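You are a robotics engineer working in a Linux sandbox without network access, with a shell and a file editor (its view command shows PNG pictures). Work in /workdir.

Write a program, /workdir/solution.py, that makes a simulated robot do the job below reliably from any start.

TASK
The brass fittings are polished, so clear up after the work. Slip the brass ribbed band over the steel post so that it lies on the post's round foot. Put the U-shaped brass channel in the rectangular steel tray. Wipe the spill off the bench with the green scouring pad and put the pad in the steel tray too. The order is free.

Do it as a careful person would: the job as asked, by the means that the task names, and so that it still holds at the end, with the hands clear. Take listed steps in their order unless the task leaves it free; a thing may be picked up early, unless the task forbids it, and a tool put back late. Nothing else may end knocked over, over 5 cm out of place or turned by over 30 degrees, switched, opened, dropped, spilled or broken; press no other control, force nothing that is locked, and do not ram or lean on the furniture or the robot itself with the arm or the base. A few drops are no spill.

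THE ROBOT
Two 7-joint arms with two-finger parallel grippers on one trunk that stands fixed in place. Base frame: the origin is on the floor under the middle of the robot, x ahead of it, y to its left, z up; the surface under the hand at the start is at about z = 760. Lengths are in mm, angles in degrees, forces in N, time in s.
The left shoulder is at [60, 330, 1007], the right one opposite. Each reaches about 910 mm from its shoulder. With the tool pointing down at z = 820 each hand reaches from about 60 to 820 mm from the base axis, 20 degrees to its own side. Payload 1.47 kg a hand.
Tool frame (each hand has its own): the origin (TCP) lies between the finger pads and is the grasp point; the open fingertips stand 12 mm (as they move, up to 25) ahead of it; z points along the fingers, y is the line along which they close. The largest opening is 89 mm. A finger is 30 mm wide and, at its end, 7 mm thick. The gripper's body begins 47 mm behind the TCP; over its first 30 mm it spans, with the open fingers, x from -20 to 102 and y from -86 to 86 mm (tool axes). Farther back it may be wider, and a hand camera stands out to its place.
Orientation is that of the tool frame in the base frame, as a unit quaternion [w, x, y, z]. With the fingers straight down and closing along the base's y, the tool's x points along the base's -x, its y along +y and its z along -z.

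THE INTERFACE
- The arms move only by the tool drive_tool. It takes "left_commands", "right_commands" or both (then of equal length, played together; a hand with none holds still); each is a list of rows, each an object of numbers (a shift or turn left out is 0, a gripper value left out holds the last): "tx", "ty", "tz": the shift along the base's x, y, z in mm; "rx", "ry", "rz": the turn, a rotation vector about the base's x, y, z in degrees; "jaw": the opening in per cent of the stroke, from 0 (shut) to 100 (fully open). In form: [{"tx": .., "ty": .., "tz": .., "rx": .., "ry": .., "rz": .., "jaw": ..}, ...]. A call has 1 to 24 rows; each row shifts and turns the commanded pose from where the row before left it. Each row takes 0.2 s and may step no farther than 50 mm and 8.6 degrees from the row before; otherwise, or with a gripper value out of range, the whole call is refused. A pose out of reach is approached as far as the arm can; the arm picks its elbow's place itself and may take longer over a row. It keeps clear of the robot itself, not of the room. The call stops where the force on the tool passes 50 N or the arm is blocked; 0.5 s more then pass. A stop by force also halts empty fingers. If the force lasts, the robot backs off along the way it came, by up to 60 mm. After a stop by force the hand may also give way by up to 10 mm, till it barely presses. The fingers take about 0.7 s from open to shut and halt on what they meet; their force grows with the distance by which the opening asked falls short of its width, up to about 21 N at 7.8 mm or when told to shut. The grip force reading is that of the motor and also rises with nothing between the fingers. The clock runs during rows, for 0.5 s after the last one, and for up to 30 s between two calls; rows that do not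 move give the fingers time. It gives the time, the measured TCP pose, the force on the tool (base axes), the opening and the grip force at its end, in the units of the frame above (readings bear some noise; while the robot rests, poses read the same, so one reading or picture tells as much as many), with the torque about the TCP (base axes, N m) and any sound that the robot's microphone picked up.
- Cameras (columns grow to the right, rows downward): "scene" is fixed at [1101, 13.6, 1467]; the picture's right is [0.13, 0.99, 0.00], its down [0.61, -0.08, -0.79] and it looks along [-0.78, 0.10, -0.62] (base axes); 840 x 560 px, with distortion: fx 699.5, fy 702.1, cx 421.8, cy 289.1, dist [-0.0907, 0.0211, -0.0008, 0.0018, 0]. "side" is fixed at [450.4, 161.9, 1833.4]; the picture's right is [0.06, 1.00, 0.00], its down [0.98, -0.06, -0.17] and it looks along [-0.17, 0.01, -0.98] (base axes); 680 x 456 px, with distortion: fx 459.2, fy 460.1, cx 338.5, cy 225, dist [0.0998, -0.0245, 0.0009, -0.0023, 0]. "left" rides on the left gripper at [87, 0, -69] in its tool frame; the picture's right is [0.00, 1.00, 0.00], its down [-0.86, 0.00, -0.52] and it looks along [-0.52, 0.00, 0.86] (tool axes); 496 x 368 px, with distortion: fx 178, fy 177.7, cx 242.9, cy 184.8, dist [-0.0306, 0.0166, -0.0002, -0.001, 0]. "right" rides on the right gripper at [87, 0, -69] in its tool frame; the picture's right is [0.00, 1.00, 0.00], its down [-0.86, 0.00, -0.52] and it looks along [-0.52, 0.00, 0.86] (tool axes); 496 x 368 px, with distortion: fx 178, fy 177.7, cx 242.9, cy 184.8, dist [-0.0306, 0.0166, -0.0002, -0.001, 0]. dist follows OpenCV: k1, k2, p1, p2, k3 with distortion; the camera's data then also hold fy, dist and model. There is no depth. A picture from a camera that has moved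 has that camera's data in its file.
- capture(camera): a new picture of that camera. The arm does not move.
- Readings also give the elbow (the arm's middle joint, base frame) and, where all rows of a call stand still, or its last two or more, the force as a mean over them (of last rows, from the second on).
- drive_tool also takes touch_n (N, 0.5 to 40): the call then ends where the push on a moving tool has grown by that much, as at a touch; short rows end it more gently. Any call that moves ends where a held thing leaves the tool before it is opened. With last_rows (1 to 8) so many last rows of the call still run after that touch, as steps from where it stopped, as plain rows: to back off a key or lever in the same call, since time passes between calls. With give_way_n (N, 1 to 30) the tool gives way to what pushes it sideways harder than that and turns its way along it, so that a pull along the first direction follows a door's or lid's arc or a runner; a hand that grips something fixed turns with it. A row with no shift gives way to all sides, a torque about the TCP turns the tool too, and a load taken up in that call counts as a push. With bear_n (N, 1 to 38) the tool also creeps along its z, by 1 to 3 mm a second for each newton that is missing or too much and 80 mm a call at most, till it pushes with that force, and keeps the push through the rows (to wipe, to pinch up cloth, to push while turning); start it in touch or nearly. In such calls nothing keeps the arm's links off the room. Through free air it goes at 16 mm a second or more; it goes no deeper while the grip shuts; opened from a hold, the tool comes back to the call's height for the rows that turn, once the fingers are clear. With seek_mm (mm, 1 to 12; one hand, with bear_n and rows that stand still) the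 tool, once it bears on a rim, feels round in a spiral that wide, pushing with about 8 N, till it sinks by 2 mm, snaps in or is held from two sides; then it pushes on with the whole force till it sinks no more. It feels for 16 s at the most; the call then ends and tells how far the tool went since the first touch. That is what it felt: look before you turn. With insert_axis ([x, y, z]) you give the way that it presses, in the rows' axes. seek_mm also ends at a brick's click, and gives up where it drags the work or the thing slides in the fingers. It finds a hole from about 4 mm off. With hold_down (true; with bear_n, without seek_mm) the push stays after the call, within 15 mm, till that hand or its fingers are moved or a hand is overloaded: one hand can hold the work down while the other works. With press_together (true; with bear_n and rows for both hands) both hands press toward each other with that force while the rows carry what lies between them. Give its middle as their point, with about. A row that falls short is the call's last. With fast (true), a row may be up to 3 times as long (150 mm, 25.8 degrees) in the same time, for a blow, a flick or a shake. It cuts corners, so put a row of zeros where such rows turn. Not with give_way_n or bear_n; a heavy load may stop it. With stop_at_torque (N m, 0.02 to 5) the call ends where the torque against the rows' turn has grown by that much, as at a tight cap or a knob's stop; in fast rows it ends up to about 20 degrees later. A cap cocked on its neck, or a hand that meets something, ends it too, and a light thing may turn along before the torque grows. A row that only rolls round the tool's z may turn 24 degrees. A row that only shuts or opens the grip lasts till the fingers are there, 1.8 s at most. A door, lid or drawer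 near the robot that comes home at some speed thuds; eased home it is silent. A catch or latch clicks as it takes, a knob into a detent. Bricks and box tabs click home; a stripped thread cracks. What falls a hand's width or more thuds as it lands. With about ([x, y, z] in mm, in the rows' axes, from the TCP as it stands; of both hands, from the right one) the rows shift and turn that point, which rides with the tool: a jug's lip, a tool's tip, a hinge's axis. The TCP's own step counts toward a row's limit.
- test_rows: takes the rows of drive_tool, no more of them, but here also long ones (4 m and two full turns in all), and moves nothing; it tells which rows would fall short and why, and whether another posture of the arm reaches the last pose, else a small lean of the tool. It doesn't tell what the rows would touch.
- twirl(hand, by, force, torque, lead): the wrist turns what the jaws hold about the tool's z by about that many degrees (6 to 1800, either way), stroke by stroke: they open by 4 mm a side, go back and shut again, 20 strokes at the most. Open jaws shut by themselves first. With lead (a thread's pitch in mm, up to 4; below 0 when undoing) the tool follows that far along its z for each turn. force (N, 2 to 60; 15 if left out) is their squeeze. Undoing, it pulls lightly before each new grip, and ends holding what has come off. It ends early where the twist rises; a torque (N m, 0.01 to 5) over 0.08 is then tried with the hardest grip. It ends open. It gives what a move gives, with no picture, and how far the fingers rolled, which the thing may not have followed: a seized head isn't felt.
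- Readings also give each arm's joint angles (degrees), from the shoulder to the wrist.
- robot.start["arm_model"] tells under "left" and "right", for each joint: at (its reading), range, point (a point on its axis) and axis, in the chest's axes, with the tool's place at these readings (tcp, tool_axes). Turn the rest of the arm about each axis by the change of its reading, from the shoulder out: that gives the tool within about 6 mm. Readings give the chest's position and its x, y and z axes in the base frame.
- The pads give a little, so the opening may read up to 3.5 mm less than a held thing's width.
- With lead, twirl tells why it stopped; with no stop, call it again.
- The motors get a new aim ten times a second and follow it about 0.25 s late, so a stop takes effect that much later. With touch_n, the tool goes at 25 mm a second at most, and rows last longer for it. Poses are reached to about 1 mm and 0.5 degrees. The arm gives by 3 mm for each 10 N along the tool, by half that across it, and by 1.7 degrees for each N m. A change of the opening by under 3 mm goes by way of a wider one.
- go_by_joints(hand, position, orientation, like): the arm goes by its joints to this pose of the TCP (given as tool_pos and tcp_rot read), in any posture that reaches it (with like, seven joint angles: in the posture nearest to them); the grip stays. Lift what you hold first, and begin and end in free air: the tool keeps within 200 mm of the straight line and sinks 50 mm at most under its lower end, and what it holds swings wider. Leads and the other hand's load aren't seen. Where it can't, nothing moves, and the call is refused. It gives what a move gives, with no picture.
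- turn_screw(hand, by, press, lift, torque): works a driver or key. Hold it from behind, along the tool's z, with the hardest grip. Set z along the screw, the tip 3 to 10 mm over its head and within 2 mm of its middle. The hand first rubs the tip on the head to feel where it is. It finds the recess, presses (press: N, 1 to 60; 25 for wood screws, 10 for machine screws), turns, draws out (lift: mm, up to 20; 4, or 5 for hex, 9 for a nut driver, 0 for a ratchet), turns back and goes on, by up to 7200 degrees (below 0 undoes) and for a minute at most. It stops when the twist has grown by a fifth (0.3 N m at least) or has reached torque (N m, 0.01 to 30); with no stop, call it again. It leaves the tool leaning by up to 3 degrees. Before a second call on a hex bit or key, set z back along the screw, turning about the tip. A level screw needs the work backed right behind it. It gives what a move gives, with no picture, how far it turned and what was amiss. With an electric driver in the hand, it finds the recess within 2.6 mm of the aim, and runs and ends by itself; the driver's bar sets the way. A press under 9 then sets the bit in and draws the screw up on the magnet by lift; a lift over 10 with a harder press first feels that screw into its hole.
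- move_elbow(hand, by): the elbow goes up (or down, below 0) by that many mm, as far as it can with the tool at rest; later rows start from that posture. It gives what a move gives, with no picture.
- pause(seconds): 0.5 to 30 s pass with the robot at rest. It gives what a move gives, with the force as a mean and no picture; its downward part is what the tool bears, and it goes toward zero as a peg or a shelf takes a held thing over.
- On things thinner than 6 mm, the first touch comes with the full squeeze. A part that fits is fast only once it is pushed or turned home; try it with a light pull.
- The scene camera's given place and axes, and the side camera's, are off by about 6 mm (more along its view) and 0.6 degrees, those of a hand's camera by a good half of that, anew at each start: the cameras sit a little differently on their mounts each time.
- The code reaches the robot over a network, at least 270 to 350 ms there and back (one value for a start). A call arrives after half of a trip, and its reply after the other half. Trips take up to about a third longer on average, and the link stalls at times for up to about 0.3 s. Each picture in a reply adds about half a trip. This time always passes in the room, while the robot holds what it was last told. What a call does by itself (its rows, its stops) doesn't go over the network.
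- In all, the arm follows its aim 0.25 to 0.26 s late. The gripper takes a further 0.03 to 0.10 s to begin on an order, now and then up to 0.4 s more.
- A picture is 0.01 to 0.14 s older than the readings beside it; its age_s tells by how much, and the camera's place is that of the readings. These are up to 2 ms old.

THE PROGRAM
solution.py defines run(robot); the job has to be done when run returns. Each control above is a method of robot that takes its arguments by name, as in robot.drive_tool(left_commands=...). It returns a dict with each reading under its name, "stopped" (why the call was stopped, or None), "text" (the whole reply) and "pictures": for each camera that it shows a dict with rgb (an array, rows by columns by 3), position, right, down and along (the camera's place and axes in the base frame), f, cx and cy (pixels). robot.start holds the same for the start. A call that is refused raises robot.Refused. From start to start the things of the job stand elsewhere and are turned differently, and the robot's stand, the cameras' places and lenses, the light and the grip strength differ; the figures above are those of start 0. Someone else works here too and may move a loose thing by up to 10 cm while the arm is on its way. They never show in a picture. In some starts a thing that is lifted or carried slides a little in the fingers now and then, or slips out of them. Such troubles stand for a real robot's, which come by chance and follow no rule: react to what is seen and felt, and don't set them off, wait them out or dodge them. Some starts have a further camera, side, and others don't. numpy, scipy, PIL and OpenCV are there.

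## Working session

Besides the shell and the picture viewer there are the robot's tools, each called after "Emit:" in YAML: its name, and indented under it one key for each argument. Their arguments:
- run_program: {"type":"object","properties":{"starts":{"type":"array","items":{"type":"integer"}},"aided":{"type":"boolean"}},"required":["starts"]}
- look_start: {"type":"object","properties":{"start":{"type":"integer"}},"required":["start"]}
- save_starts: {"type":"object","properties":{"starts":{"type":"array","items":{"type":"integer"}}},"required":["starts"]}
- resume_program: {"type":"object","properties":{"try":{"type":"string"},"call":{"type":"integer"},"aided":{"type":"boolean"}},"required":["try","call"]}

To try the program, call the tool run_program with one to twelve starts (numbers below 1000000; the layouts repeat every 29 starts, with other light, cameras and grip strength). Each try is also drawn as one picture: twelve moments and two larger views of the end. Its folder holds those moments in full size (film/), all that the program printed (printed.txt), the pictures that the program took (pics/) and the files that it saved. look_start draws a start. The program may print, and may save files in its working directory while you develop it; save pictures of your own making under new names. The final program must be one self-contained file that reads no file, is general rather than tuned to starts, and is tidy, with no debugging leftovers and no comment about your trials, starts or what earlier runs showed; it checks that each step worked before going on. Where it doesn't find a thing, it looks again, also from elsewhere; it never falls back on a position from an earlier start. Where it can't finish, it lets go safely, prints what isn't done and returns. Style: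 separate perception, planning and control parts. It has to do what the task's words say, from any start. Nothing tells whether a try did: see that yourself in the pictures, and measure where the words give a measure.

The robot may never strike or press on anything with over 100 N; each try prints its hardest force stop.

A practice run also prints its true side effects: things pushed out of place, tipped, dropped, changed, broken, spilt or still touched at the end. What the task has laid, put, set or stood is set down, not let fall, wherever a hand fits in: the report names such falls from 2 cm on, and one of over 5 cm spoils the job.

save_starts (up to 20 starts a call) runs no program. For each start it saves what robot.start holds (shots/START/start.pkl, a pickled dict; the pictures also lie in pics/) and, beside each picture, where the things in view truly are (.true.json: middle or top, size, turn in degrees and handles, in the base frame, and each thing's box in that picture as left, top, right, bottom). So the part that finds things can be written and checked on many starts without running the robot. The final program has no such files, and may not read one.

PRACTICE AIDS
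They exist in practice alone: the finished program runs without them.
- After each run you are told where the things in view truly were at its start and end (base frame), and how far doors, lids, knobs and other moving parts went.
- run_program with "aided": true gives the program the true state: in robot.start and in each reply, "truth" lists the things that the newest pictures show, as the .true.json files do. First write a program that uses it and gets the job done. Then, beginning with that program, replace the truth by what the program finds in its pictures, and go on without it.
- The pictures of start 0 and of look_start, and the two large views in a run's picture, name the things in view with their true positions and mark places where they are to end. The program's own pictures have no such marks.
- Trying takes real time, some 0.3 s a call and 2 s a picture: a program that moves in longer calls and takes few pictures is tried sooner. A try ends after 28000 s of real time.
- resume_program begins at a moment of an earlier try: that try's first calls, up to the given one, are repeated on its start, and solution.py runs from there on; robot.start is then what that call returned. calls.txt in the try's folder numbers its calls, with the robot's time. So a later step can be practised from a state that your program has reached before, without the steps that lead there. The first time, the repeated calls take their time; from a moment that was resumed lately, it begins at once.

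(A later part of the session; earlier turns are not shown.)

Emit:
run_program:
  starts: [1,2,4,5,14,16]
  aided: true

```text
start 1: the program ran to its end; ended at 48 s after 29 calls; force stops 0; side effects: none; picture: runs/006_start1/film.png
truly, at the start (base frame, mm): brass ribbed band middle [406.0, 499.0, 775.0], turned 8.0 degrees; ring post top [600.0, 40.0, 766.0], turned -90.0 degrees; brass channel middle [416.0, 335.0, 780.0], turned 59.0 degrees; steel tray middle [508.0, -196.0, 780.0], turned -178.0 degrees; scouring pad middle [720.0, 369.0, 765.0]; steel tray top [508.0, -196.0, 764.0], turned 92.0 degrees; ring post middle [600.0, 40.0, 843.0], turned -90.0 degrees
truly, at the end (base frame, mm): brass ribbed band middle [406.0, 499.0, 775.0], turned 8.0 degrees; ring post top [600.0, 40.0, 766.0], turned -90.0 degrees; brass channel middle [416.0, 335.0, 780.0], turned 59.0 degrees; steel tray middle [508.0, -196.0, 780.0], turned -178.0 degrees; scouring pad middle [720.0, 369.0, 765.0]; steel tray top [508.0, -196.0, 764.0], turned 92.0 degrees; ring post middle [600.0, 40.0, 843.0], turned -90.0 degrees; angle iron middle [749.0, 191.0, 777.0], turned 171.0 degrees; scrap plate middle [746.0, 108.0, 761.0], turned -90.0 degrees; stone chip middle [760.0, 230.0, 768.0], turned -59.0 degrees; rusty plate middle [746.0, 17.0, 761.0], turned -90.0 degrees; stone chip middle [748.0, 265.0, 767.0], turned -33.0 degrees; stone chip middle [768.0, 282.0, 764.0], turned -17.0 degrees; stone chip middle [799.0, 227.0, 765.0], turned -80.0 degrees; stone chip middle [795.0, 259.0, 763.0], turned 16.0 degrees; stone chip middle [801.0, 308.0, 763.0], turned -40.0 degrees
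4.6 [ 299.9 -677.9 1149.6] [-0.1  2.1 -0.4] [-0.3 -0.1 -0.2] F [-0.7, -0.7, -0.4] op 88.9 0.1 [   1  -14  -48   96  -11   93 -126] 
5.7 [ 272.   669.8 1119.8] [-0.2  0.  -0.2] [0. 0. 0.] F [-0.5, 0.7, 0.5] op 88.9 0.1 [-61 -14   2 107   1  88 121] 
7.7 [ 480.4  519.5 1059.6] [ 0.4 -0.5 -0.4] [ 0.   0.2 -0. ] F [0.2, -0.7, -0.3] op 88.9 0.0 [-23  -3  -1 106   0  78 136] 
10.9 [ 450.8  329.9 1010.3] [ 0.8 -0.1  0.3] [-0.1  0.1 -0.1] F [-0.1, 0.6, 0.3] op 88.9 0.0 [ -8 -17   7 127   2  70  88] 
14.5 [ 448.9 -119.3 1059.9] [-1.1  0.7 -0.1] [0.1 0.1 0.1] F [-0.1, 0.5, 1.5] op 88.9 0.0 [ 27  28  32  68 -15  88  87] 
17.7 [ 498.6  200.1 1028.7] [-1.4  0.1 -1.3] [-0.1  0.  -0.1] F [-0.6, -0.5, 0.2] op 88.9 0.0 [ -4  -4  20 111   2  73   5] 
20.1 [ 480.   420.1 1009.4] [ 0.   0.1 -0.6] [-0.3 -0.1 -0.2] F [-0.6, 0.4, -0.1] op 88.9 0.1 [-16  -9   3 120   1  69 -13] 
24.6 [416.2 334.7 999.6] [ 0.2 -0.3 -0.4] [-0.1  0.1  0.1] F [-0.9, -0.2, -0.2] op 88.9 0.1 [-25 -25  21 134   9  70  81] 
26.0 [416.4 335.1 880.5] [0.4 0.1 0.5] [-0.   0.2  0.1] F [0.0, 0.0, 1.1] op 88.9 0.0 [-25 -16  24 147   9  48  82] 
28.0 [416.9 335.3 999.7] [ 0.9  0.3 -0.3] [ 0.1 -0.1  0.1] F [0.5, -0.3, 0.3] op 88.9 0.0 [-24 -25  20 134   9  70  81] 
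30.5 [ 406.1  498.9 1000.8] [ 0.1 -0.1  0.8] [ 0.  0. -0.] F [0.3, 0.6, 0.7] op 88.9 0.1 [-33 -18   6 129   2  68  62] 
32.7 [406.2 499.  879.9] [ 0.2 -0.  -0.1] [ 0.  0. -0.] F [0.9, -0.4, 0.7] op 88.9 0.0 [-32  -9   6 142   1  47  63] 
34.8 [406.8 499.  999.1] [ 0.8 -0.  -0.9] [0.  0.  0.1] F [0.5, -0.3, -1.1] op 88.9 0.1 [-35 -18   8 129   3  68  62] 
38.0 [ 720.2  369.6 1002.3] [0.2 0.6 2.3] [0.  0.  0.1] F [0.4, -0.3, 0.3] op 88.9 0.1 [-11  45  16  48 -11  89  91] 
40.3 [721.  368.9 881.5] [ 1.  -0.1  1.5] [-0.   0.2 -0. ] F [0.4, -0.1, 0.7] op 88.9 0.0 [-14  45  17  68 -13  69  93] 
42.3 [720.6 368.5 999.7] [ 0.6 -0.5 -0.3] [-0.2 -0.   0.1] F [0.7, 0.1, -0.3] op 88.9 0.0 [-11  44  16  48 -11  88  91] 
44.8 [ 461.4  149.4 1000.2] [ 1.4 -0.6  0.2] [ 0.1 -0.1  0.2] F [-0.1, -0.5, 0.0] op 88.9 0.1 [ -4  -8  27 119   4  68 111] 
47.1 [461.5 149.3 899.3] [ 1.5 -0.7 -0.7] [ 0.  0. -0.] F [-0.4, 0.5, -0.5] op 88.9 0.0 [ -3  -1  27 130   0  51 114]

start 2: the program ran to its end; ended at 46 s after 29 calls; force stops 0; side effects: none; picture: runs/006_start2/film.png
truly, at the start (base frame, mm): brass ribbed band middle [557.0, 228.0, 775.0], turned 66.0 degrees; ring post top [550.0, 90.0, 766.0], turned -90.0 degrees; brass channel middle [417.0, 319.0, 780.0], turned 89.0 degrees; steel tray middle [469.0, -164.0, 780.0], turned 146.0 degrees; scouring pad middle [670.0, 419.0, 765.0]; steel tray top [469.0, -164.0, 764.0], turned 56.0 degrees; ring post middle [550.0, 90.0, 843.0], turned -90.0 degrees; angle iron middle [699.0, 241.0, 777.0], turned 171.0 degrees; stone chip middle [698.0, 315.0, 767.0], turned -33.0 degrees; stone chip middle [710.0, 280.0, 768.0], turned -59.0 degrees; scrap plate middle [696.0, 158.0, 761.0], turned -90.0 degrees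; stone chip middle [718.0, 332.0, 764.0], turned -17.0 degrees; rusty plate middle [696.0, 68.0, 761.0], turned -90.0 degrees
truly, at the end (base frame, mm): brass ribbed band middle [557.0, 228.0, 775.0], turned 66.0 degrees; ring post top [550.0, 90.0, 766.0], turned -90.0 degrees; brass channel middle [417.0, 319.0, 780.0], turned 89.0 degrees; steel tray middle [469.0, -164.0, 780.0], turned 146.0 degrees; scouring pad middle [670.0, 419.0, 765.0]; steel tray top [469.0, -164.0, 764.0], turned 56.0 degrees; ring post middle [550.0, 90.0, 843.0], turned -90.0 degrees; angle iron middle [699.0, 241.0, 777.0], turned 171.0 degrees; scrap plate middle [696.0, 158.0, 761.0], turned -90.0 degrees; stone chip middle [710.0, 280.0, 768.0], turned -59.0 degrees; stone chip middle [698.0, 315.0, 767.0], turned -33.0 degrees; rusty plate middle [696.0, 68.0, 761.0], turned -90.0 degrees; stone chip middle [718.0, 332.0, 764.0], turned -17.0 degrees; stone chip middle [749.0, 277.0, 765.0], turned -80.0 degrees; stone chip middle [745.0, 309.0, 763.0], turned 16.0 degrees; stone chip middle [708.0, 394.0, 763.0], turned -125.0 degrees
3.8 [ 297.5 -677.9 1148.3] [-2.5  2.1 -1.7] [ 0.3 -0.2  0. ] F [-0.7, -0.1, -0.2] op 88.9 0.0 [   0  -14  -47   96  -10   93 -127] 
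5.0 [ 390.9  246.8 1119.2] [-0.4  0.3 -0.8] [-0.1 -0.1  0. ] F [-0.5, -0.5, -0.6] op 88.5 0.0 [  76  -39  -40  115  -24   96 -140] 
11.3 [ 479.7  520.2 1059.6] [-0.3  0.2 -0.4] [ 0.   0.  -0.1] F [-1.0, 0.2, -1.3] op 88.5 0.0 [-16  -4  -8 106   0  78 136] 
14.4 [ 450.   330.2 1008.5] [-0.   0.2 -1.5] [-0.  -0.2 -0.1] F [0.0, -0.3, -0.3] op 88.5 0.0 [ -1 -17   1 127   0  69  90] 
17.8 [ 452.4 -120.1 1057.8] [ 2.4 -0.1 -2.2] [0.3 0.3 0. ] F [0.1, -0.7, -0.2] op 88.5 0.1 [ 31  28  27  67 -12  88  86] 
20.6 [ 500.4  201.4 1029.4] [ 0.4  1.4 -0.6] [-0.2 -0.1  0. ] F [1.0, -0.7, 1.2] op 88.5 0.0 [  1  -4  14 111   1  73   5] 
22.8 [ 480.8  421.4 1010. ] [0.8 1.4 0. ] [-0.2 -0.  -0.1] F [-0.1, -0.3, 0.4] op 88.5 0.1 [-11  -9  -2 119   0  70 -12] 
26.9 [ 416.7  320.1 1000. ] [-0.3  1.1  0. ] [ 0.  -0.2  0.2] F [0.4, -0.8, -0.6] op 88.5 0.0 [-16 -24  15 134   6  69  86] 
28.2 [416.2 321.4 881. ] [-0.8  2.4  1. ] [-0.1 -0.1 -0. ] F [0.7, -0.9, -0.5] op 88.5 0.2 [-16 -15  17 148   6  47  86] 
30.1 [417.2 320.5 999.1] [ 0.2  1.5 -0.9] [-0.2 -0.3 -0. ] F [0.5, 0.4, -0.3] op 88.5 0.1 [-16 -24  15 134   6  69  86] 
31.6 [558.5 229.  999.6] [ 1.5  1.  -0.4] [ 0.  0. -0.] F [-0.2, 0.4, 0.4] op 88.5 0.1 [-12   7  24 104  -3  70 104] 
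32.6 [557.1 229.  974.2] [ 0.1  1.  -0.8] [-0.1 -0.1 -0. ] F [-0.2, 0.8, 0.8] op 88.5 0.0 [-11   7  24 108  -3  66 104] 
34.0 [ 557.2  228.4 1000.4] [0.2 0.4 0.4] [-0.1 -0.2 -0. ] F [-1.1, 0.2, -1.0] op 88.5 0.0 [-11   6  24 104  -3  70 104] 
36.5 [ 671.5  419.1 1000.3] [1.5 0.1 0.3] [-0.1 -0.2 -0. ] F [0.9, 0.4, -0.3] op 88.5 0.1 [-20  30  17  71  -9  79  86] 
38.9 [672.2 420.6 880.8] [2.2 1.6 0.8] [-0.1 -0.1 -0. ] F [-0.2, 0.1, -0.6] op 88.5 0.0 [-20  34  15  85 -10  62  87] 
40.7 [672.2 419.5 999.4] [ 2.2  0.5 -0.6] [-0.1 -0.1 -0. ] F [0.3, 0.4, -0.7] op 88.5 0.1 [-18  30  15  71  -8  79  86] 
43.2 [ 411.4  201.4 1000.4] [1.4 1.4 0.4] [ 0.  -0.2 -0. ] F [0.3, 0.0, -0.3] op 88.5 0.0 [-11 -22  27 131  11  69 101] 
44.6 [411.4 202.2 900.4] [1.4 2.2 0.4] [-0.2 -0.  -0. ] F [-0.4, 0.4, 0.1] op 88.5 0.1 [-11 -15  30 142  10  51 102]

start 4: the program ran to its end; ended at 47 s after 29 calls; force stops 0; side effects: none; picture: runs/006_start4/film.png
truly, at the start (base frame, mm): brass ribbed band middle [503.0, 472.0, 775.0], turned 74.0 degrees; ring post top [550.0, 40.0, 766.0], turned -90.0 degrees; brass channel middle [387.0, 313.0, 780.0], turned 16.0 degrees; steel tray middle [430.0, -163.0, 780.0], turned 171.0 degrees; scouring pad middle [670.0, 369.0, 765.0]; steel tray top [430.0, -163.0, 764.0], turned 81.0 degrees; ring post middle [550.0, 40.0, 843.0], turned -90.0 degrees; stone chip middle [709.0, 408.0, 765.0], turned -161.0 degrees; stone chip middle [667.0, 617.0, 763.0], turned 69.0 degrees; sheet offcut middle [653.0, 652.0, 761.0], turned -90.0 degrees; stone chip middle [698.0, 265.0, 767.0], turned -33.0 degrees; stone chip middle [691.0, 628.0, 764.0], turned -32.0 degrees; stone chip middle [718.0, 282.0, 764.0], turned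 -17.0 degrees; rusty plate middle [696.0, 18.0, 761.0], turned -90.0 degrees; stone chip middle [765.0, 365.0, 762.0], turned -72.0 degrees; stone chip middle [751.0, 308.0, 763.0], turned -40.0 degrees
truly, at the end (base frame, mm): brass ribbed band middle [503.0, 472.0, 775.0], turned 74.0 degrees; ring post top [550.0, 40.0, 766.0], turned -90.0 degrees; brass channel middle [387.0, 313.0, 780.0], turned 16.0 degrees; steel tray middle [430.0, -163.0, 780.0], turned 171.0 degrees; scouring pad middle [670.0, 369.0, 765.0]; steel tray top [430.0, -163.0, 764.0], turned 81.0 degrees; ring post middle [550.0, 40.0, 843.0], turned -90.0 degrees; angle iron middle [699.0, 191.0, 777.0], turned 171.0 degrees; scrap plate middle [696.0, 108.0, 761.0], turned -90.0 degrees; stone chip middle [710.0, 230.0, 768.0], turned -59.0 degrees; stone chip middle [698.0, 265.0, 767.0], turned -33.0 degrees; rusty plate middle [696.0, 18.0, 761.0], turned -90.0 degrees; stone chip middle [718.0, 282.0, 764.0], turned -17.0 degrees; stone chip middle [749.0, 227.0, 765.0], turned -80.0 degrees; stone chip middle [745.0, 259.0, 763.0], turned 16.0 degrees; stone chip middle [751.0, 308.0, 763.0], turned -40.0 degrees
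4.4 [ 299.3 -680.4 1149.9] [-0.7 -0.4 -0.1] [-0.1  0.2  0. ] F [-0.2, -0.5, 0.9] op 88.8 0.3 [ -10  -11  -40   96   -7   93 -129] 
5.9 [ 468.1  436.2 1119.4] [-1.4 -0.1 -0.6] [ 0.  -0.1  0.1] F [0.1, 1.1, 0.6] op 88.6 0.1 [-64 -14  42 103  10  88 157] 
7.8 [ 479.7  520.4 1059.2] [-0.3  0.4 -0.8] [0.  0.1 0.2] F [-0.5, 0.1, 0.5] op 88.6 0.1 [-23  -4  -1 106   0  78 136] 
11.1 [ 449.4  330.2 1009.8] [-0.6  0.2 -0.2] [-0.  -0.2  0.2] F [1.0, 0.6, -0.4] op 88.6 0.1 [ -8 -17   7 127   2  70  88] 
14.7 [ 450.3 -119.5 1057.4] [ 0.3  0.5 -2.6] [ 0.2  0.1 -0.2] F [0.3, 1.3, -0.2] op 88.6 0.2 [ 27  29  33  68 -15  88  87] 
17.7 [ 496.4  201.5 1029.1] [-3.6  1.5 -0.9] [-0.3  0.  -0.2] F [0.0, -0.2, -0.4] op 88.6 0.0 [ -5  -5  20 112   2  73   4] 
20.1 [ 479.4  419.4 1009.6] [-0.6 -0.6 -0.4] [-0.3  0.1 -0.2] F [-1.1, -0.5, -0.7] op 88.6 0.0 [-16  -9   4 120   1  70 -13] 
24.4 [387.3 313.4 998.7] [ 0.3  0.4 -1.3] [ 0.2 -0.2  0.3] F [0.4, 0.4, 0.3] op 88.6 0.0 [-25 -32  23 139  12  72  81] 
25.9 [386.2 311.5 880.4] [-0.8 -1.5  0.4] [0.1 0.1 0.1] F [0.2, 0.6, -0.4] op 88.6 0.1 [-24 -23  28 153  14  49  82] 
27.9 [ 386.2  314.3 1001.3] [-0.8  1.3  1.3] [ 0.1 -0.4  0.2] F [0.8, 0.0, 0.2] op 88.6 0.1 [-24 -32  22 139  12  72  81] 
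30.5 [503.1 471.7 999.5] [ 0.1 -0.3 -0.5] [ 0.1 -0.1  0.2] F [0.0, 0.3, 0.1] op 88.6 0.0 [-33  -2  15 114   0  68  72] 
32.7 [501.9 472.6 880.2] [-1.1  0.6  0.2] [ 0.1 -0.1  0.2] F [0.1, 0.6, 1.1] op 88.6 0.1 [-32   5  14 126  -2  49  74] 
35.5 [502.  472.2 998.6] [-1.   0.2 -1.4] [ 0.1 -0.1  0.2] F [-0.5, 0.6, 0.3] op 88.6 0.2 [-32  -2  14 114   0  68  72] 
37.3 [ 669.9  369.  1000.1] [-0.1  0.   0.1] [ 0.2 -0.1  0.2] F [0.4, -0.1, 0.5] op 88.6 0.0 [-19  30  22  74 -11  79  93] 
39.6 [669.1 368.3 880. ] [-0.9 -0.7  0. ] [ 0.1 -0.1  0.1] F [0.9, 0.0, 0.5] op 88.6 0.1 [-19  33  20  88 -12  61  94] 
41.6 [ 669.6  369.2 1000.2] [-0.4  0.2  0.2] [ 0.1 -0.1  0.1] F [-0.7, -0.5, -1.2] op 88.6 0.1 [-19  29  22  74 -11  79  93] 
44.1 [ 410.4  152.6 1000.7] [0.4 2.6 0.7] [ 0.3 -0.2  0.2] F [-0.1, 0.1, -0.1] op 88.6 0.0 [-11 -20  34 128  11  69 107] 
45.5 [410.9 151.9 901.5] [0.9 1.9 1.5] [0.2 0.  0.2] F [0.1, 0.6, 0.4] op 88.6 0.1 [-12 -12  38 139   9  51 110]

start 5: the program ran to its end; ended at 50 s after 29 calls; force stops 0; side effects: none; picture: runs/006_start5/film.png
truly, at the start (base frame, mm): brass ribbed band middle [477.0, 463.0, 775.0], turned 134.0 degrees; ring post top [500.0, 90.0, 766.0], turned -90.0 degrees; brass channel middle [346.0, 300.0, 780.0], turned -144.0 degrees; steel tray middle [406.0, -181.0, 780.0], turned 3.0 degrees; scouring pad middle [620.0, 419.0, 765.0]; steel tray top [406.0, -181.0, 764.0], turned -87.0 degrees; ring post middle [500.0, 90.0, 843.0], turned -90.0 degrees; rusty plate middle [646.0, 68.0, 761.0], turned -90.0 degrees; angle iron middle [649.0, 241.0, 777.0], turned 171.0 degrees; stone chip middle [648.0, 315.0, 767.0], turned -33.0 degrees; stone chip middle [660.0, 280.0, 768.0], turned -59.0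 degrees; scrap plate middle [646.0, 158.0, 761.0], turned -90.0 degrees; stone chip middle [668.0, 332.0, 764.0], turned -17.0 degrees
truly, at the end (base frame, mm): brass ribbed band middle [477.0, 463.0, 775.0], turned 134.0 degrees; ring post top [500.0, 90.0, 766.0], turned -90.0 degrees; brass channel middle [346.0, 300.0, 780.0], turned -144.0 degrees; steel tray middle [406.0, -181.0, 780.0], turned 3.0 degrees; scouring pad middle [620.0, 419.0, 765.0]; steel tray top [406.0, -181.0, 764.0], turned -87.0 degrees; ring post middle [500.0, 90.0, 843.0], turned -90.0 degrees; angle iron middle [649.0, 241.0, 777.0], turned 171.0 degrees; scrap plate middle [646.0, 158.0, 761.0], turned -90.0 degrees; rusty plate middle [646.0, 68.0, 761.0], turned -90.0 degrees; stone chip middle [660.0, 280.0, 768.0], turned -59.0 degrees; stone chip middle [648.0, 315.0, 767.0], turned -33.0 degrees; stone chip middle [668.0, 332.0, 764.0], turned -17.0 degrees; stone chip middle [699.0, 277.0, 765.0], turned -80.0 degrees; stone chip middle [695.0, 309.0, 763.0], turned 16.0 degrees; stone chip middle [658.0, 394.0, 763.0], turned -125.0 degrees
3.9 [ 300.1 -680.3 1149.8] [ 0.1 -0.3 -0.2] [ 0.1 -0.3  0. ] F [0.1, -0.3, 0.2] op 88.7 0.0 [   2  -14  -49   96  -10   93 -127] 
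4.9 [ 371.9  275.5 1119.9] [-0.3  0.4 -0.1] [0. 0. 0.] F [-0.3, -0.8, -0.5] op 88.7 0.0 [  50  -35  -26  119  -15   93 -153] 
11.6 [ 480.2  520.2 1060.2] [0.2 0.2 0.2] [ 0.2  0.2 -0. ] F [0.1, 0.6, 0.1] op 88.7 0.0 [-15  -4  -9 106  -1  78 136] 
14.9 [ 450.2  330.9 1008.7] [ 0.2  0.9 -1.3] [0.1 0.1 0. ] F [-0.2, 1.4, -0.8] op 88.7 0.2 [  0 -17   0 127   0  70  90] 
18.5 [ 448.9 -118.5 1058.5] [-1.1  1.5 -1.5] [0.1 0.3 0. ] F [0.4, -0.2, 0.8] op 88.7 0.0 [ 31  27  26  68 -11  88  85] 
21.5 [ 498.2  202.5 1029.1] [-1.8  2.5 -0.9] [-0.2  0.  -0.1] F [-0.1, -0.3, -0.2] op 88.7 0.0 [  2  -4  13 112   1  73   5] 
24.6 [ 480.6  419.3 1008.2] [ 0.6 -0.7 -1.8] [-0.3 -0.  -0.2] F [-0.2, 0.4, -0.4] op 88.7 0.2 [-10  -9  -2 120   0  69 -12] 
29.6 [ 347.2  299.9 1000. ] [ 1.2 -0.1  0. ] [-0.2 -0.  -0. ] F [-0.2, -0.6, 0.3] op 88.7 0.0 [-17 -40  18 144  12  75  84] 
31.1 [345.3 300.  879.6] [-0.7  0.  -0.4] [-0.2  0.2 -0. ] F [-0.2, -0.5, -0.2] op 88.7 0.0 [-16 -32  22 160  15  52  84] 
33.0 [ 344.8  301.7 1001.8] [-1.2  1.7  1.8] [-0.2 -0.3 -0. ] F [0.3, -0.4, 0.3] op 88.7 0.0 [-16 -41  17 144  12  75  84] 
35.0 [ 476.9  463.6 1000.7] [-0.1  0.6  0.7] [-0.2  0.1 -0. ] F [-0.5, 0.1, 0.2] op 88.7 0.0 [-26  -7   8 119   1  68  71] 
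36.5 [477.  462.7 879.1] [ 0.  -0.3 -0.9] [-0.2  0.1 -0. ] F [0.2, 0.3, -0.3] op 88.7 0.1 [-26   1   8 132   0  48  72] 
38.4 [477.9 464.4 998.1] [ 0.9  1.4 -1.9] [-0.2 -0.1 -0. ] F [0.7, -1.5, -0.2] op 88.7 0.0 [-26  -7   7 119   1  68  71] 
40.9 [619.3 419.4 998.9] [-0.7  0.4 -1.1] [-0.2 -0.  -0. ] F [0.3, -0.4, 1.0] op 88.7 0.1 [-18  18  11  89  -3  73  83] 
43.1 [619.4 419.1 881.1] [-0.6  0.1  1.1] [-0.2 -0.  -0. ] F [-0.2, -0.3, -0.2] op 88.7 0.0 [-20  24  12 101  -6  56  85] 
45.0 [ 618.4  418.7 1000. ] [-1.6 -0.3  0. ] [-0.2 -0.  -0. ] F [0.4, 0.2, -0.6] op 88.7 0.1 [-19  18  12  89  -4  74  83] 
47.6 [359.3 199.7 997.9] [-0.7 -0.3 -2.1] [-0.1 -0.1 -0.1] F [-1.0, -0.7, -0.1] op 88.7 0.0 [ -7 -33  25 139  14  72 100] 
49.0 [360.4 199.2 899.5] [ 0.4 -0.8 -0.5] [-0.2  0.2 -0. ] F [0.1, -0.2, -0.4] op 88.7 0.0 [ -7 -26  30 151  16  54 100]

start 14: the program ran to its end; ended at 47 s after 29 calls; force stops 0; side effects: none; picture: runs/006_start14/film.png
truly, at the start (base frame, mm): brass ribbed band middle [556.0, 479.0, 775.0], turned 85.0 degrees; ring post top [550.0, 90.0, 766.0], turned -90.0 degrees; brass channel middle [530.0, 208.0, 780.0], turned -49.0 degrees; steel tray middle [472.0, -130.0, 780.0], turned 163.0 degrees; scouring pad middle [670.0, 419.0, 765.0]; steel tray top [472.0, -130.0, 764.0], turned 73.0 degrees; ring post middle [550.0, 90.0, 843.0], turned -90.0 degrees; rusty plate middle [696.0, 68.0, 761.0], turned -90.0 degrees; scrap plate middle [696.0, 158.0, 761.0], turned -90.0 degrees; cement flake middle [795.0, 20.0, 762.0], turned 29.0 degrees; angle iron middle [699.0, 241.0, 777.0], turned 171.0 degrees; polish tin middle [700.0, -290.0, 774.0], turned -90.0 degrees
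truly, at the end (base frame, mm): brass ribbed band middle [556.0, 479.0, 775.0], turned 85.0 degrees; ring post top [550.0, 90.0, 766.0], turned -90.0 degrees; brass channel middle [530.0, 208.0, 780.0], turned -49.0 degrees; steel tray middle [472.0, -130.0, 780.0], turned 163.0 degrees; scouring pad middle [670.0, 419.0, 765.0]; steel tray top [472.0, -130.0, 764.0], turned 73.0 degrees; ring post middle [550.0, 90.0, 843.0], turned -90.0 degrees; angle iron middle [699.0, 241.0, 777.0], turned 171.0 degrees; scrap plate middle [696.0, 158.0, 761.0], turned -90.0 degrees; rusty plate middle [696.0, 68.0, 761.0], turned -90.0 degrees; stone chip middle [710.0, 280.0, 768.0], turned -59.0 degrees; stone chip middle [698.0, 315.0, 767.0], turned -33.0 degrees; stone chip middle [718.0, 332.0, 764.0], turned -17.0 degrees; stone chip middle [749.0, 277.0, 765.0], turned -80.0 degrees; stone chip middle [745.0, 309.0, 763.0], turned 16.0 degrees; stone chip middle [751.0, 358.0, 763.0], turned -40.0 degrees
4.8 [ 300.1 -676.3 1152.2] [0.1 3.7 2.2] [-0.1 -0.2 -0.2] F [-0.5, -0.4, -0.2] op 88.8 0.1 [  -9  -12  -40   96   -8   93 -128] 
5.8 [ 345.3  308.  1120.9] [0.  0.  0.9] [0. 0. 0.] F [-1.3, 0.9, 0.3] op 88.8 0.1 [  69  -51  -35  121  -27  103 -141] 
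12.2 [ 480.1  520.3 1059.9] [ 0.1  0.3 -0.1] [ 0.   0.2 -0. ] F [-0.1, 1.2, 0.7] op 88.8 0.1 [-18  -3  -6 106   0  78 136] 
15.3 [ 448.1  329.4 1010.6] [-1.9 -0.6  0.6] [ 0.3 -0.2 -0.2] F [0.3, 0.0, 0.2] op 88.8 0.1 [ -8 -18   8 127   2  70  88] 
18.8 [ 449.1 -120.  1061.4] [-0.9  0.   1.4] [ 0.1 -0.2  0. ] F [0.7, -0.9, 0.8] op 88.8 0.1 [ 27  28  33  68 -15  88  87] 
21.7 [ 501.7  202.8 1029.1] [ 1.7  2.8 -0.9] [-0.1  0.1 -0.1] F [0.1, -0.1, 0.4] op 88.8 0.1 [ -5  -4  20 111   2  73   5] 
24.0 [ 477.8  421.7 1009.8] [-2.2  1.7 -0.2] [-0.3 -0.  -0.2] F [0.1, -0.2, -0.3] op 88.8 0.1 [-17  -9   4 120   1  70 -13] 
28.3 [530.9 206.5 999.9] [ 0.9 -1.5 -0.1] [-0.1  0.1 -0.2] F [0.0, 0.1, 0.2] op 88.8 0.1 [ -7   2  22 109  -1  69 105] 
29.3 [530.1 207.6 975.8] [ 0.1 -0.4  0.8] [-0.1  0.1 -0.2] F [-0.1, 0.1, -0.1] op 88.8 0.2 [ -7   3  22 112  -1  65 105] 
30.8 [529.9 209.  999.9] [-0.1  1.  -0.1] [-0.1  0.2 -0. ] F [0.0, 0.1, -1.1] op 88.8 0.1 [ -7   2  22 109  -1  69 105] 
33.0 [ 556.7  481.9 1002.9] [0.7 2.9 2.9] [-0.2  0.1 -0.2] F [-0.1, -0.5, 0.8] op 88.8 0.2 [-22   8   5 101  -1  71  73] 
34.4 [556.8 478.7 880.9] [ 0.8 -0.3  0.9] [-0.1  0.1 -0.1] F [-0.3, -1.0, -0.1] op 88.8 0.0 [-27  15  11 113  -4  52  76] 
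36.2 [554.5 479.4 998.7] [-1.5  0.4 -1.3] [-0.1  0.1 -0. ] F [-0.2, -0.2, -0.1] op 88.8 0.2 [-26   8  10 102  -2  70  74] 
37.6 [ 668.1  421.1 1004.4] [-1.9  2.1  4.4] [-0.   0.2 -0. ] F [-0.5, 0.2, 0.7] op 88.8 0.0 [-17  30  12  71  -6  80  85] 
39.2 [670.  420.3 881.3] [0.  1.3 1.3] [-0.1  0.2 -0.1] F [0.2, -0.7, -0.6] op 88.8 0.1 [-18  34  13  85  -8  62  86] 
41.8 [ 670.4  418.7 1000. ] [ 0.4 -0.3  0. ] [-0.1  0.2 -0. ] F [0.5, 0.2, -0.3] op 88.8 0.0 [-17  30  12  71  -6  80  85] 
45.0 [ 411.5  200.6 1002.8] [1.5 0.6 2.8] [-0.2 -0.  -0. ] F [0.4, -0.7, 0.4] op 88.8 0.0 [ -8 -22  24 130   9  70 102] 
46.4 [411.5 196.3 900.6] [ 1.5 -3.7  0.6] [-0.   0.2 -0. ] F [0.4, -0.1, 0.2] op 88.8 0.1 [ -8 -14  28 142   9  51 104]

start 16: the program ran to its end; ended at 48 s after 29 calls; force stops 0; side effects: none; picture: runs/006_start16/film.png
truly, at the start (base frame, mm): brass ribbed band middle [377.0, 577.0, 775.0], turned -160.0 degrees; ring post top [550.0, 90.0, 766.0], turned -90.0 degrees; brass channel middle [565.0, 200.0, 780.0], turned 85.0 degrees; steel tray middle [453.0, -157.0, 780.0], turned -69.0 degrees; scouring pad middle [670.0, 419.0, 765.0]; steel tray top [453.0, -157.0, 764.0], turned -159.0 degrees; ring post middle [550.0, 90.0, 843.0], turned -90.0 degrees; stone chip middle [698.0, 315.0, 767.0], turned -33.0 degrees; stone chip middle [710.0, 280.0, 768.0], turned -59.0 degrees; stone chip middle [718.0, 332.0, 764.0], turned -17.0 degrees; angle iron middle [699.0, 241.0, 777.0], turned 171.0 degrees; stone chip middle [709.0, 458.0, 765.0], turned -161.0 degrees; stone chip middle [745.0, 309.0, 763.0], turned 16.0 degrees; stone chip middle [751.0, 358.0, 763.0], turned -40.0 degrees; stone chip middle [749.0, 277.0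, 765.0], turned -80.0 degrees; stone chip middle [767.0, 329.0, 763.0], turned -1.0 degrees
truly, at the end (base frame, mm): brass ribbed band middle [377.0, 577.0, 775.0], turned -160.0 degrees; ring post top [550.0, 90.0, 766.0], turned -90.0 degrees; brass channel middle [565.0, 200.0, 780.0], turned 85.0 degrees; steel tray middle [453.0, -157.0, 780.0], turned -69.0 degrees; scouring pad middle [670.0, 419.0, 765.0]; steel tray top [453.0, -157.0, 764.0], turned -159.0 degrees; ring post middle [550.0, 90.0, 843.0], turned -90.0 degrees; angle iron middle [699.0, 241.0, 777.0], turned 171.0 degrees; scrap plate middle [696.0, 158.0, 761.0], turned -90.0 degrees; stone chip middle [710.0, 280.0, 768.0], turned -59.0 degrees; rusty plate middle [696.0, 68.0, 761.0], turned -90.0 degrees; stone chip middle [698.0, 315.0, 767.0], turned -33.0 degrees; stone chip middle [718.0, 332.0, 764.0], turned -17.0 degrees; stone chip middle [749.0, 277.0, 765.0], turned -80.0 degrees; stone chip middle [745.0, 309.0, 763.0], turned 16.0 degrees; stone chip middle [751.0, 358.0, 763.0], turned -40.0 degrees
4.3 [ 303.1 -678.7 1148.9] [ 3.1  1.3 -1.1] [-0.2  0.   0. ] F [0.4, 0.5, 0.6] op 88.8 0.0 [ -10  -11  -39   96   -7   93 -129] 
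5.7 [ 481.2  358.2 1118.2] [ 0.3  1.4 -1.8] [-0.1 -0.1  0. ] F [0.7, 0.2, -0.8] op 88.8 0.1 [ -90   43  119  100  -38  101 -151] 
12.3 [ 479.6  519.6 1060.1] [-0.4 -0.4  0.1] [-0.  -0.1 -0. ] F [0.1, -0.5, -0.1] op 88.8 0.1 [-28  -4   4 106   0  78 135] 
15.4 [ 449.4  330.3 1009.3] [-0.6  0.3 -0.7] [ 0.1 -0.2  0. ] F [0.5, 0.2, 0.3] op 88.8 0.0 [ -8 -17   7 127   2  70  88] 
18.8 [ 450.6 -118.4 1057.3] [ 0.6  1.6 -2.7] [0.  0.  0.2] F [0.1, -0.3, -1.3] op 88.8 0.0 [ 27  28  33  68 -15  88  87] 
21.7 [ 501.1  201.1 1030. ] [1.1 1.1 0. ] [-0.3  0.3 -0.2] F [-0.6, -0.2, 0.5] op 88.8 0.1 [ -5  -4  20 110   2  73   5] 
23.9 [ 482.8  423.5 1010.9] [2.8 3.5 0.9] [-0.3 -0.1 -0. ] F [0.5, -0.5, -0.2] op 88.8 0.0 [-17  -8   4 119   1  70 -13] 
28.0 [ 563.7  199.  1000.7] [-1.3 -1.   0.7] [-0.1  0.2  0.3] F [-0.7, 0.6, 0.0] op 88.8 0.0 [ -3   9  19 101  -3  71 107] 
29.0 [563.9 200.3 975.4] [-1.1  0.3  0.4] [-0.2  0.1  0.1] F [0.4, -1.3, 0.1] op 88.8 0.0 [ -3  10  19 104  -3  67 107] 
30.4 [562.7 197.8 999.7] [-2.3 -2.2 -0.3] [-0.2  0.2  0.1] F [0.1, 0.2, -0.8] op 88.8 0.1 [ -3   9  19 101  -3  70 107] 
33.2 [375.8 581.7 998.6] [-1.2  4.7 -1.4] [-0.1  0.1 -0. ] F [0.1, 0.1, 0.6] op 88.8 0.1 [-30 -14  -8 126  -2  68  53] 
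34.6 [375.3 578.2 880.3] [-1.7  1.2  0.3] [-0.1  0.2  0.1] F [0.7, -0.5, 0.1] op 88.8 0.0 [-30  -6  -8 139  -1  47  53] 
36.4 [374.6 575.7 998.9] [-2.4 -1.3 -1.1] [ 0.  0. -0.] F [0.1, -0.3, -0.3] op 88.8 0.1 [-29 -15  -8 127  -2  68  54] 
39.5 [ 669.3  420.2 1002. ] [-0.7  1.2  2. ] [-0.1  0.1 -0. ] F [0.7, -0.2, -0.4] op 88.8 0.1 [-12  29   5  71  -2  79  83] 
41.7 [671.3 420.7 882.5] [1.3 1.7 2.5] [-0.1  0.1 -0. ] F [0.3, -1.3, -0.2] op 88.8 0.1 [-11  33   4  85  -2  62  83] 
43.5 [ 669.6  422.1 1002.9] [-0.4  3.1  2.9] [-0.1  0.1 -0. ] F [0.4, 0.3, -0.6] op 88.8 0.1 [-11  30   3  71  -2  80  82] 
45.9 [410.1 197.8 998. ] [ 0.1 -2.2 -2. ] [0.2 0.  0.1] F [-0.7, 0.3, 0.2] op 88.8 0.1 [  0 -21  19 131   7  68 105] 
47.3 [411.4 199.6 899.7] [ 1.4 -0.4 -0.3] [ 0.1  0.2 -0. ] F [-0.6, 0.5, 0.2] op 88.8 0.0 [ -1 -14  21 142   6  51 105]
```

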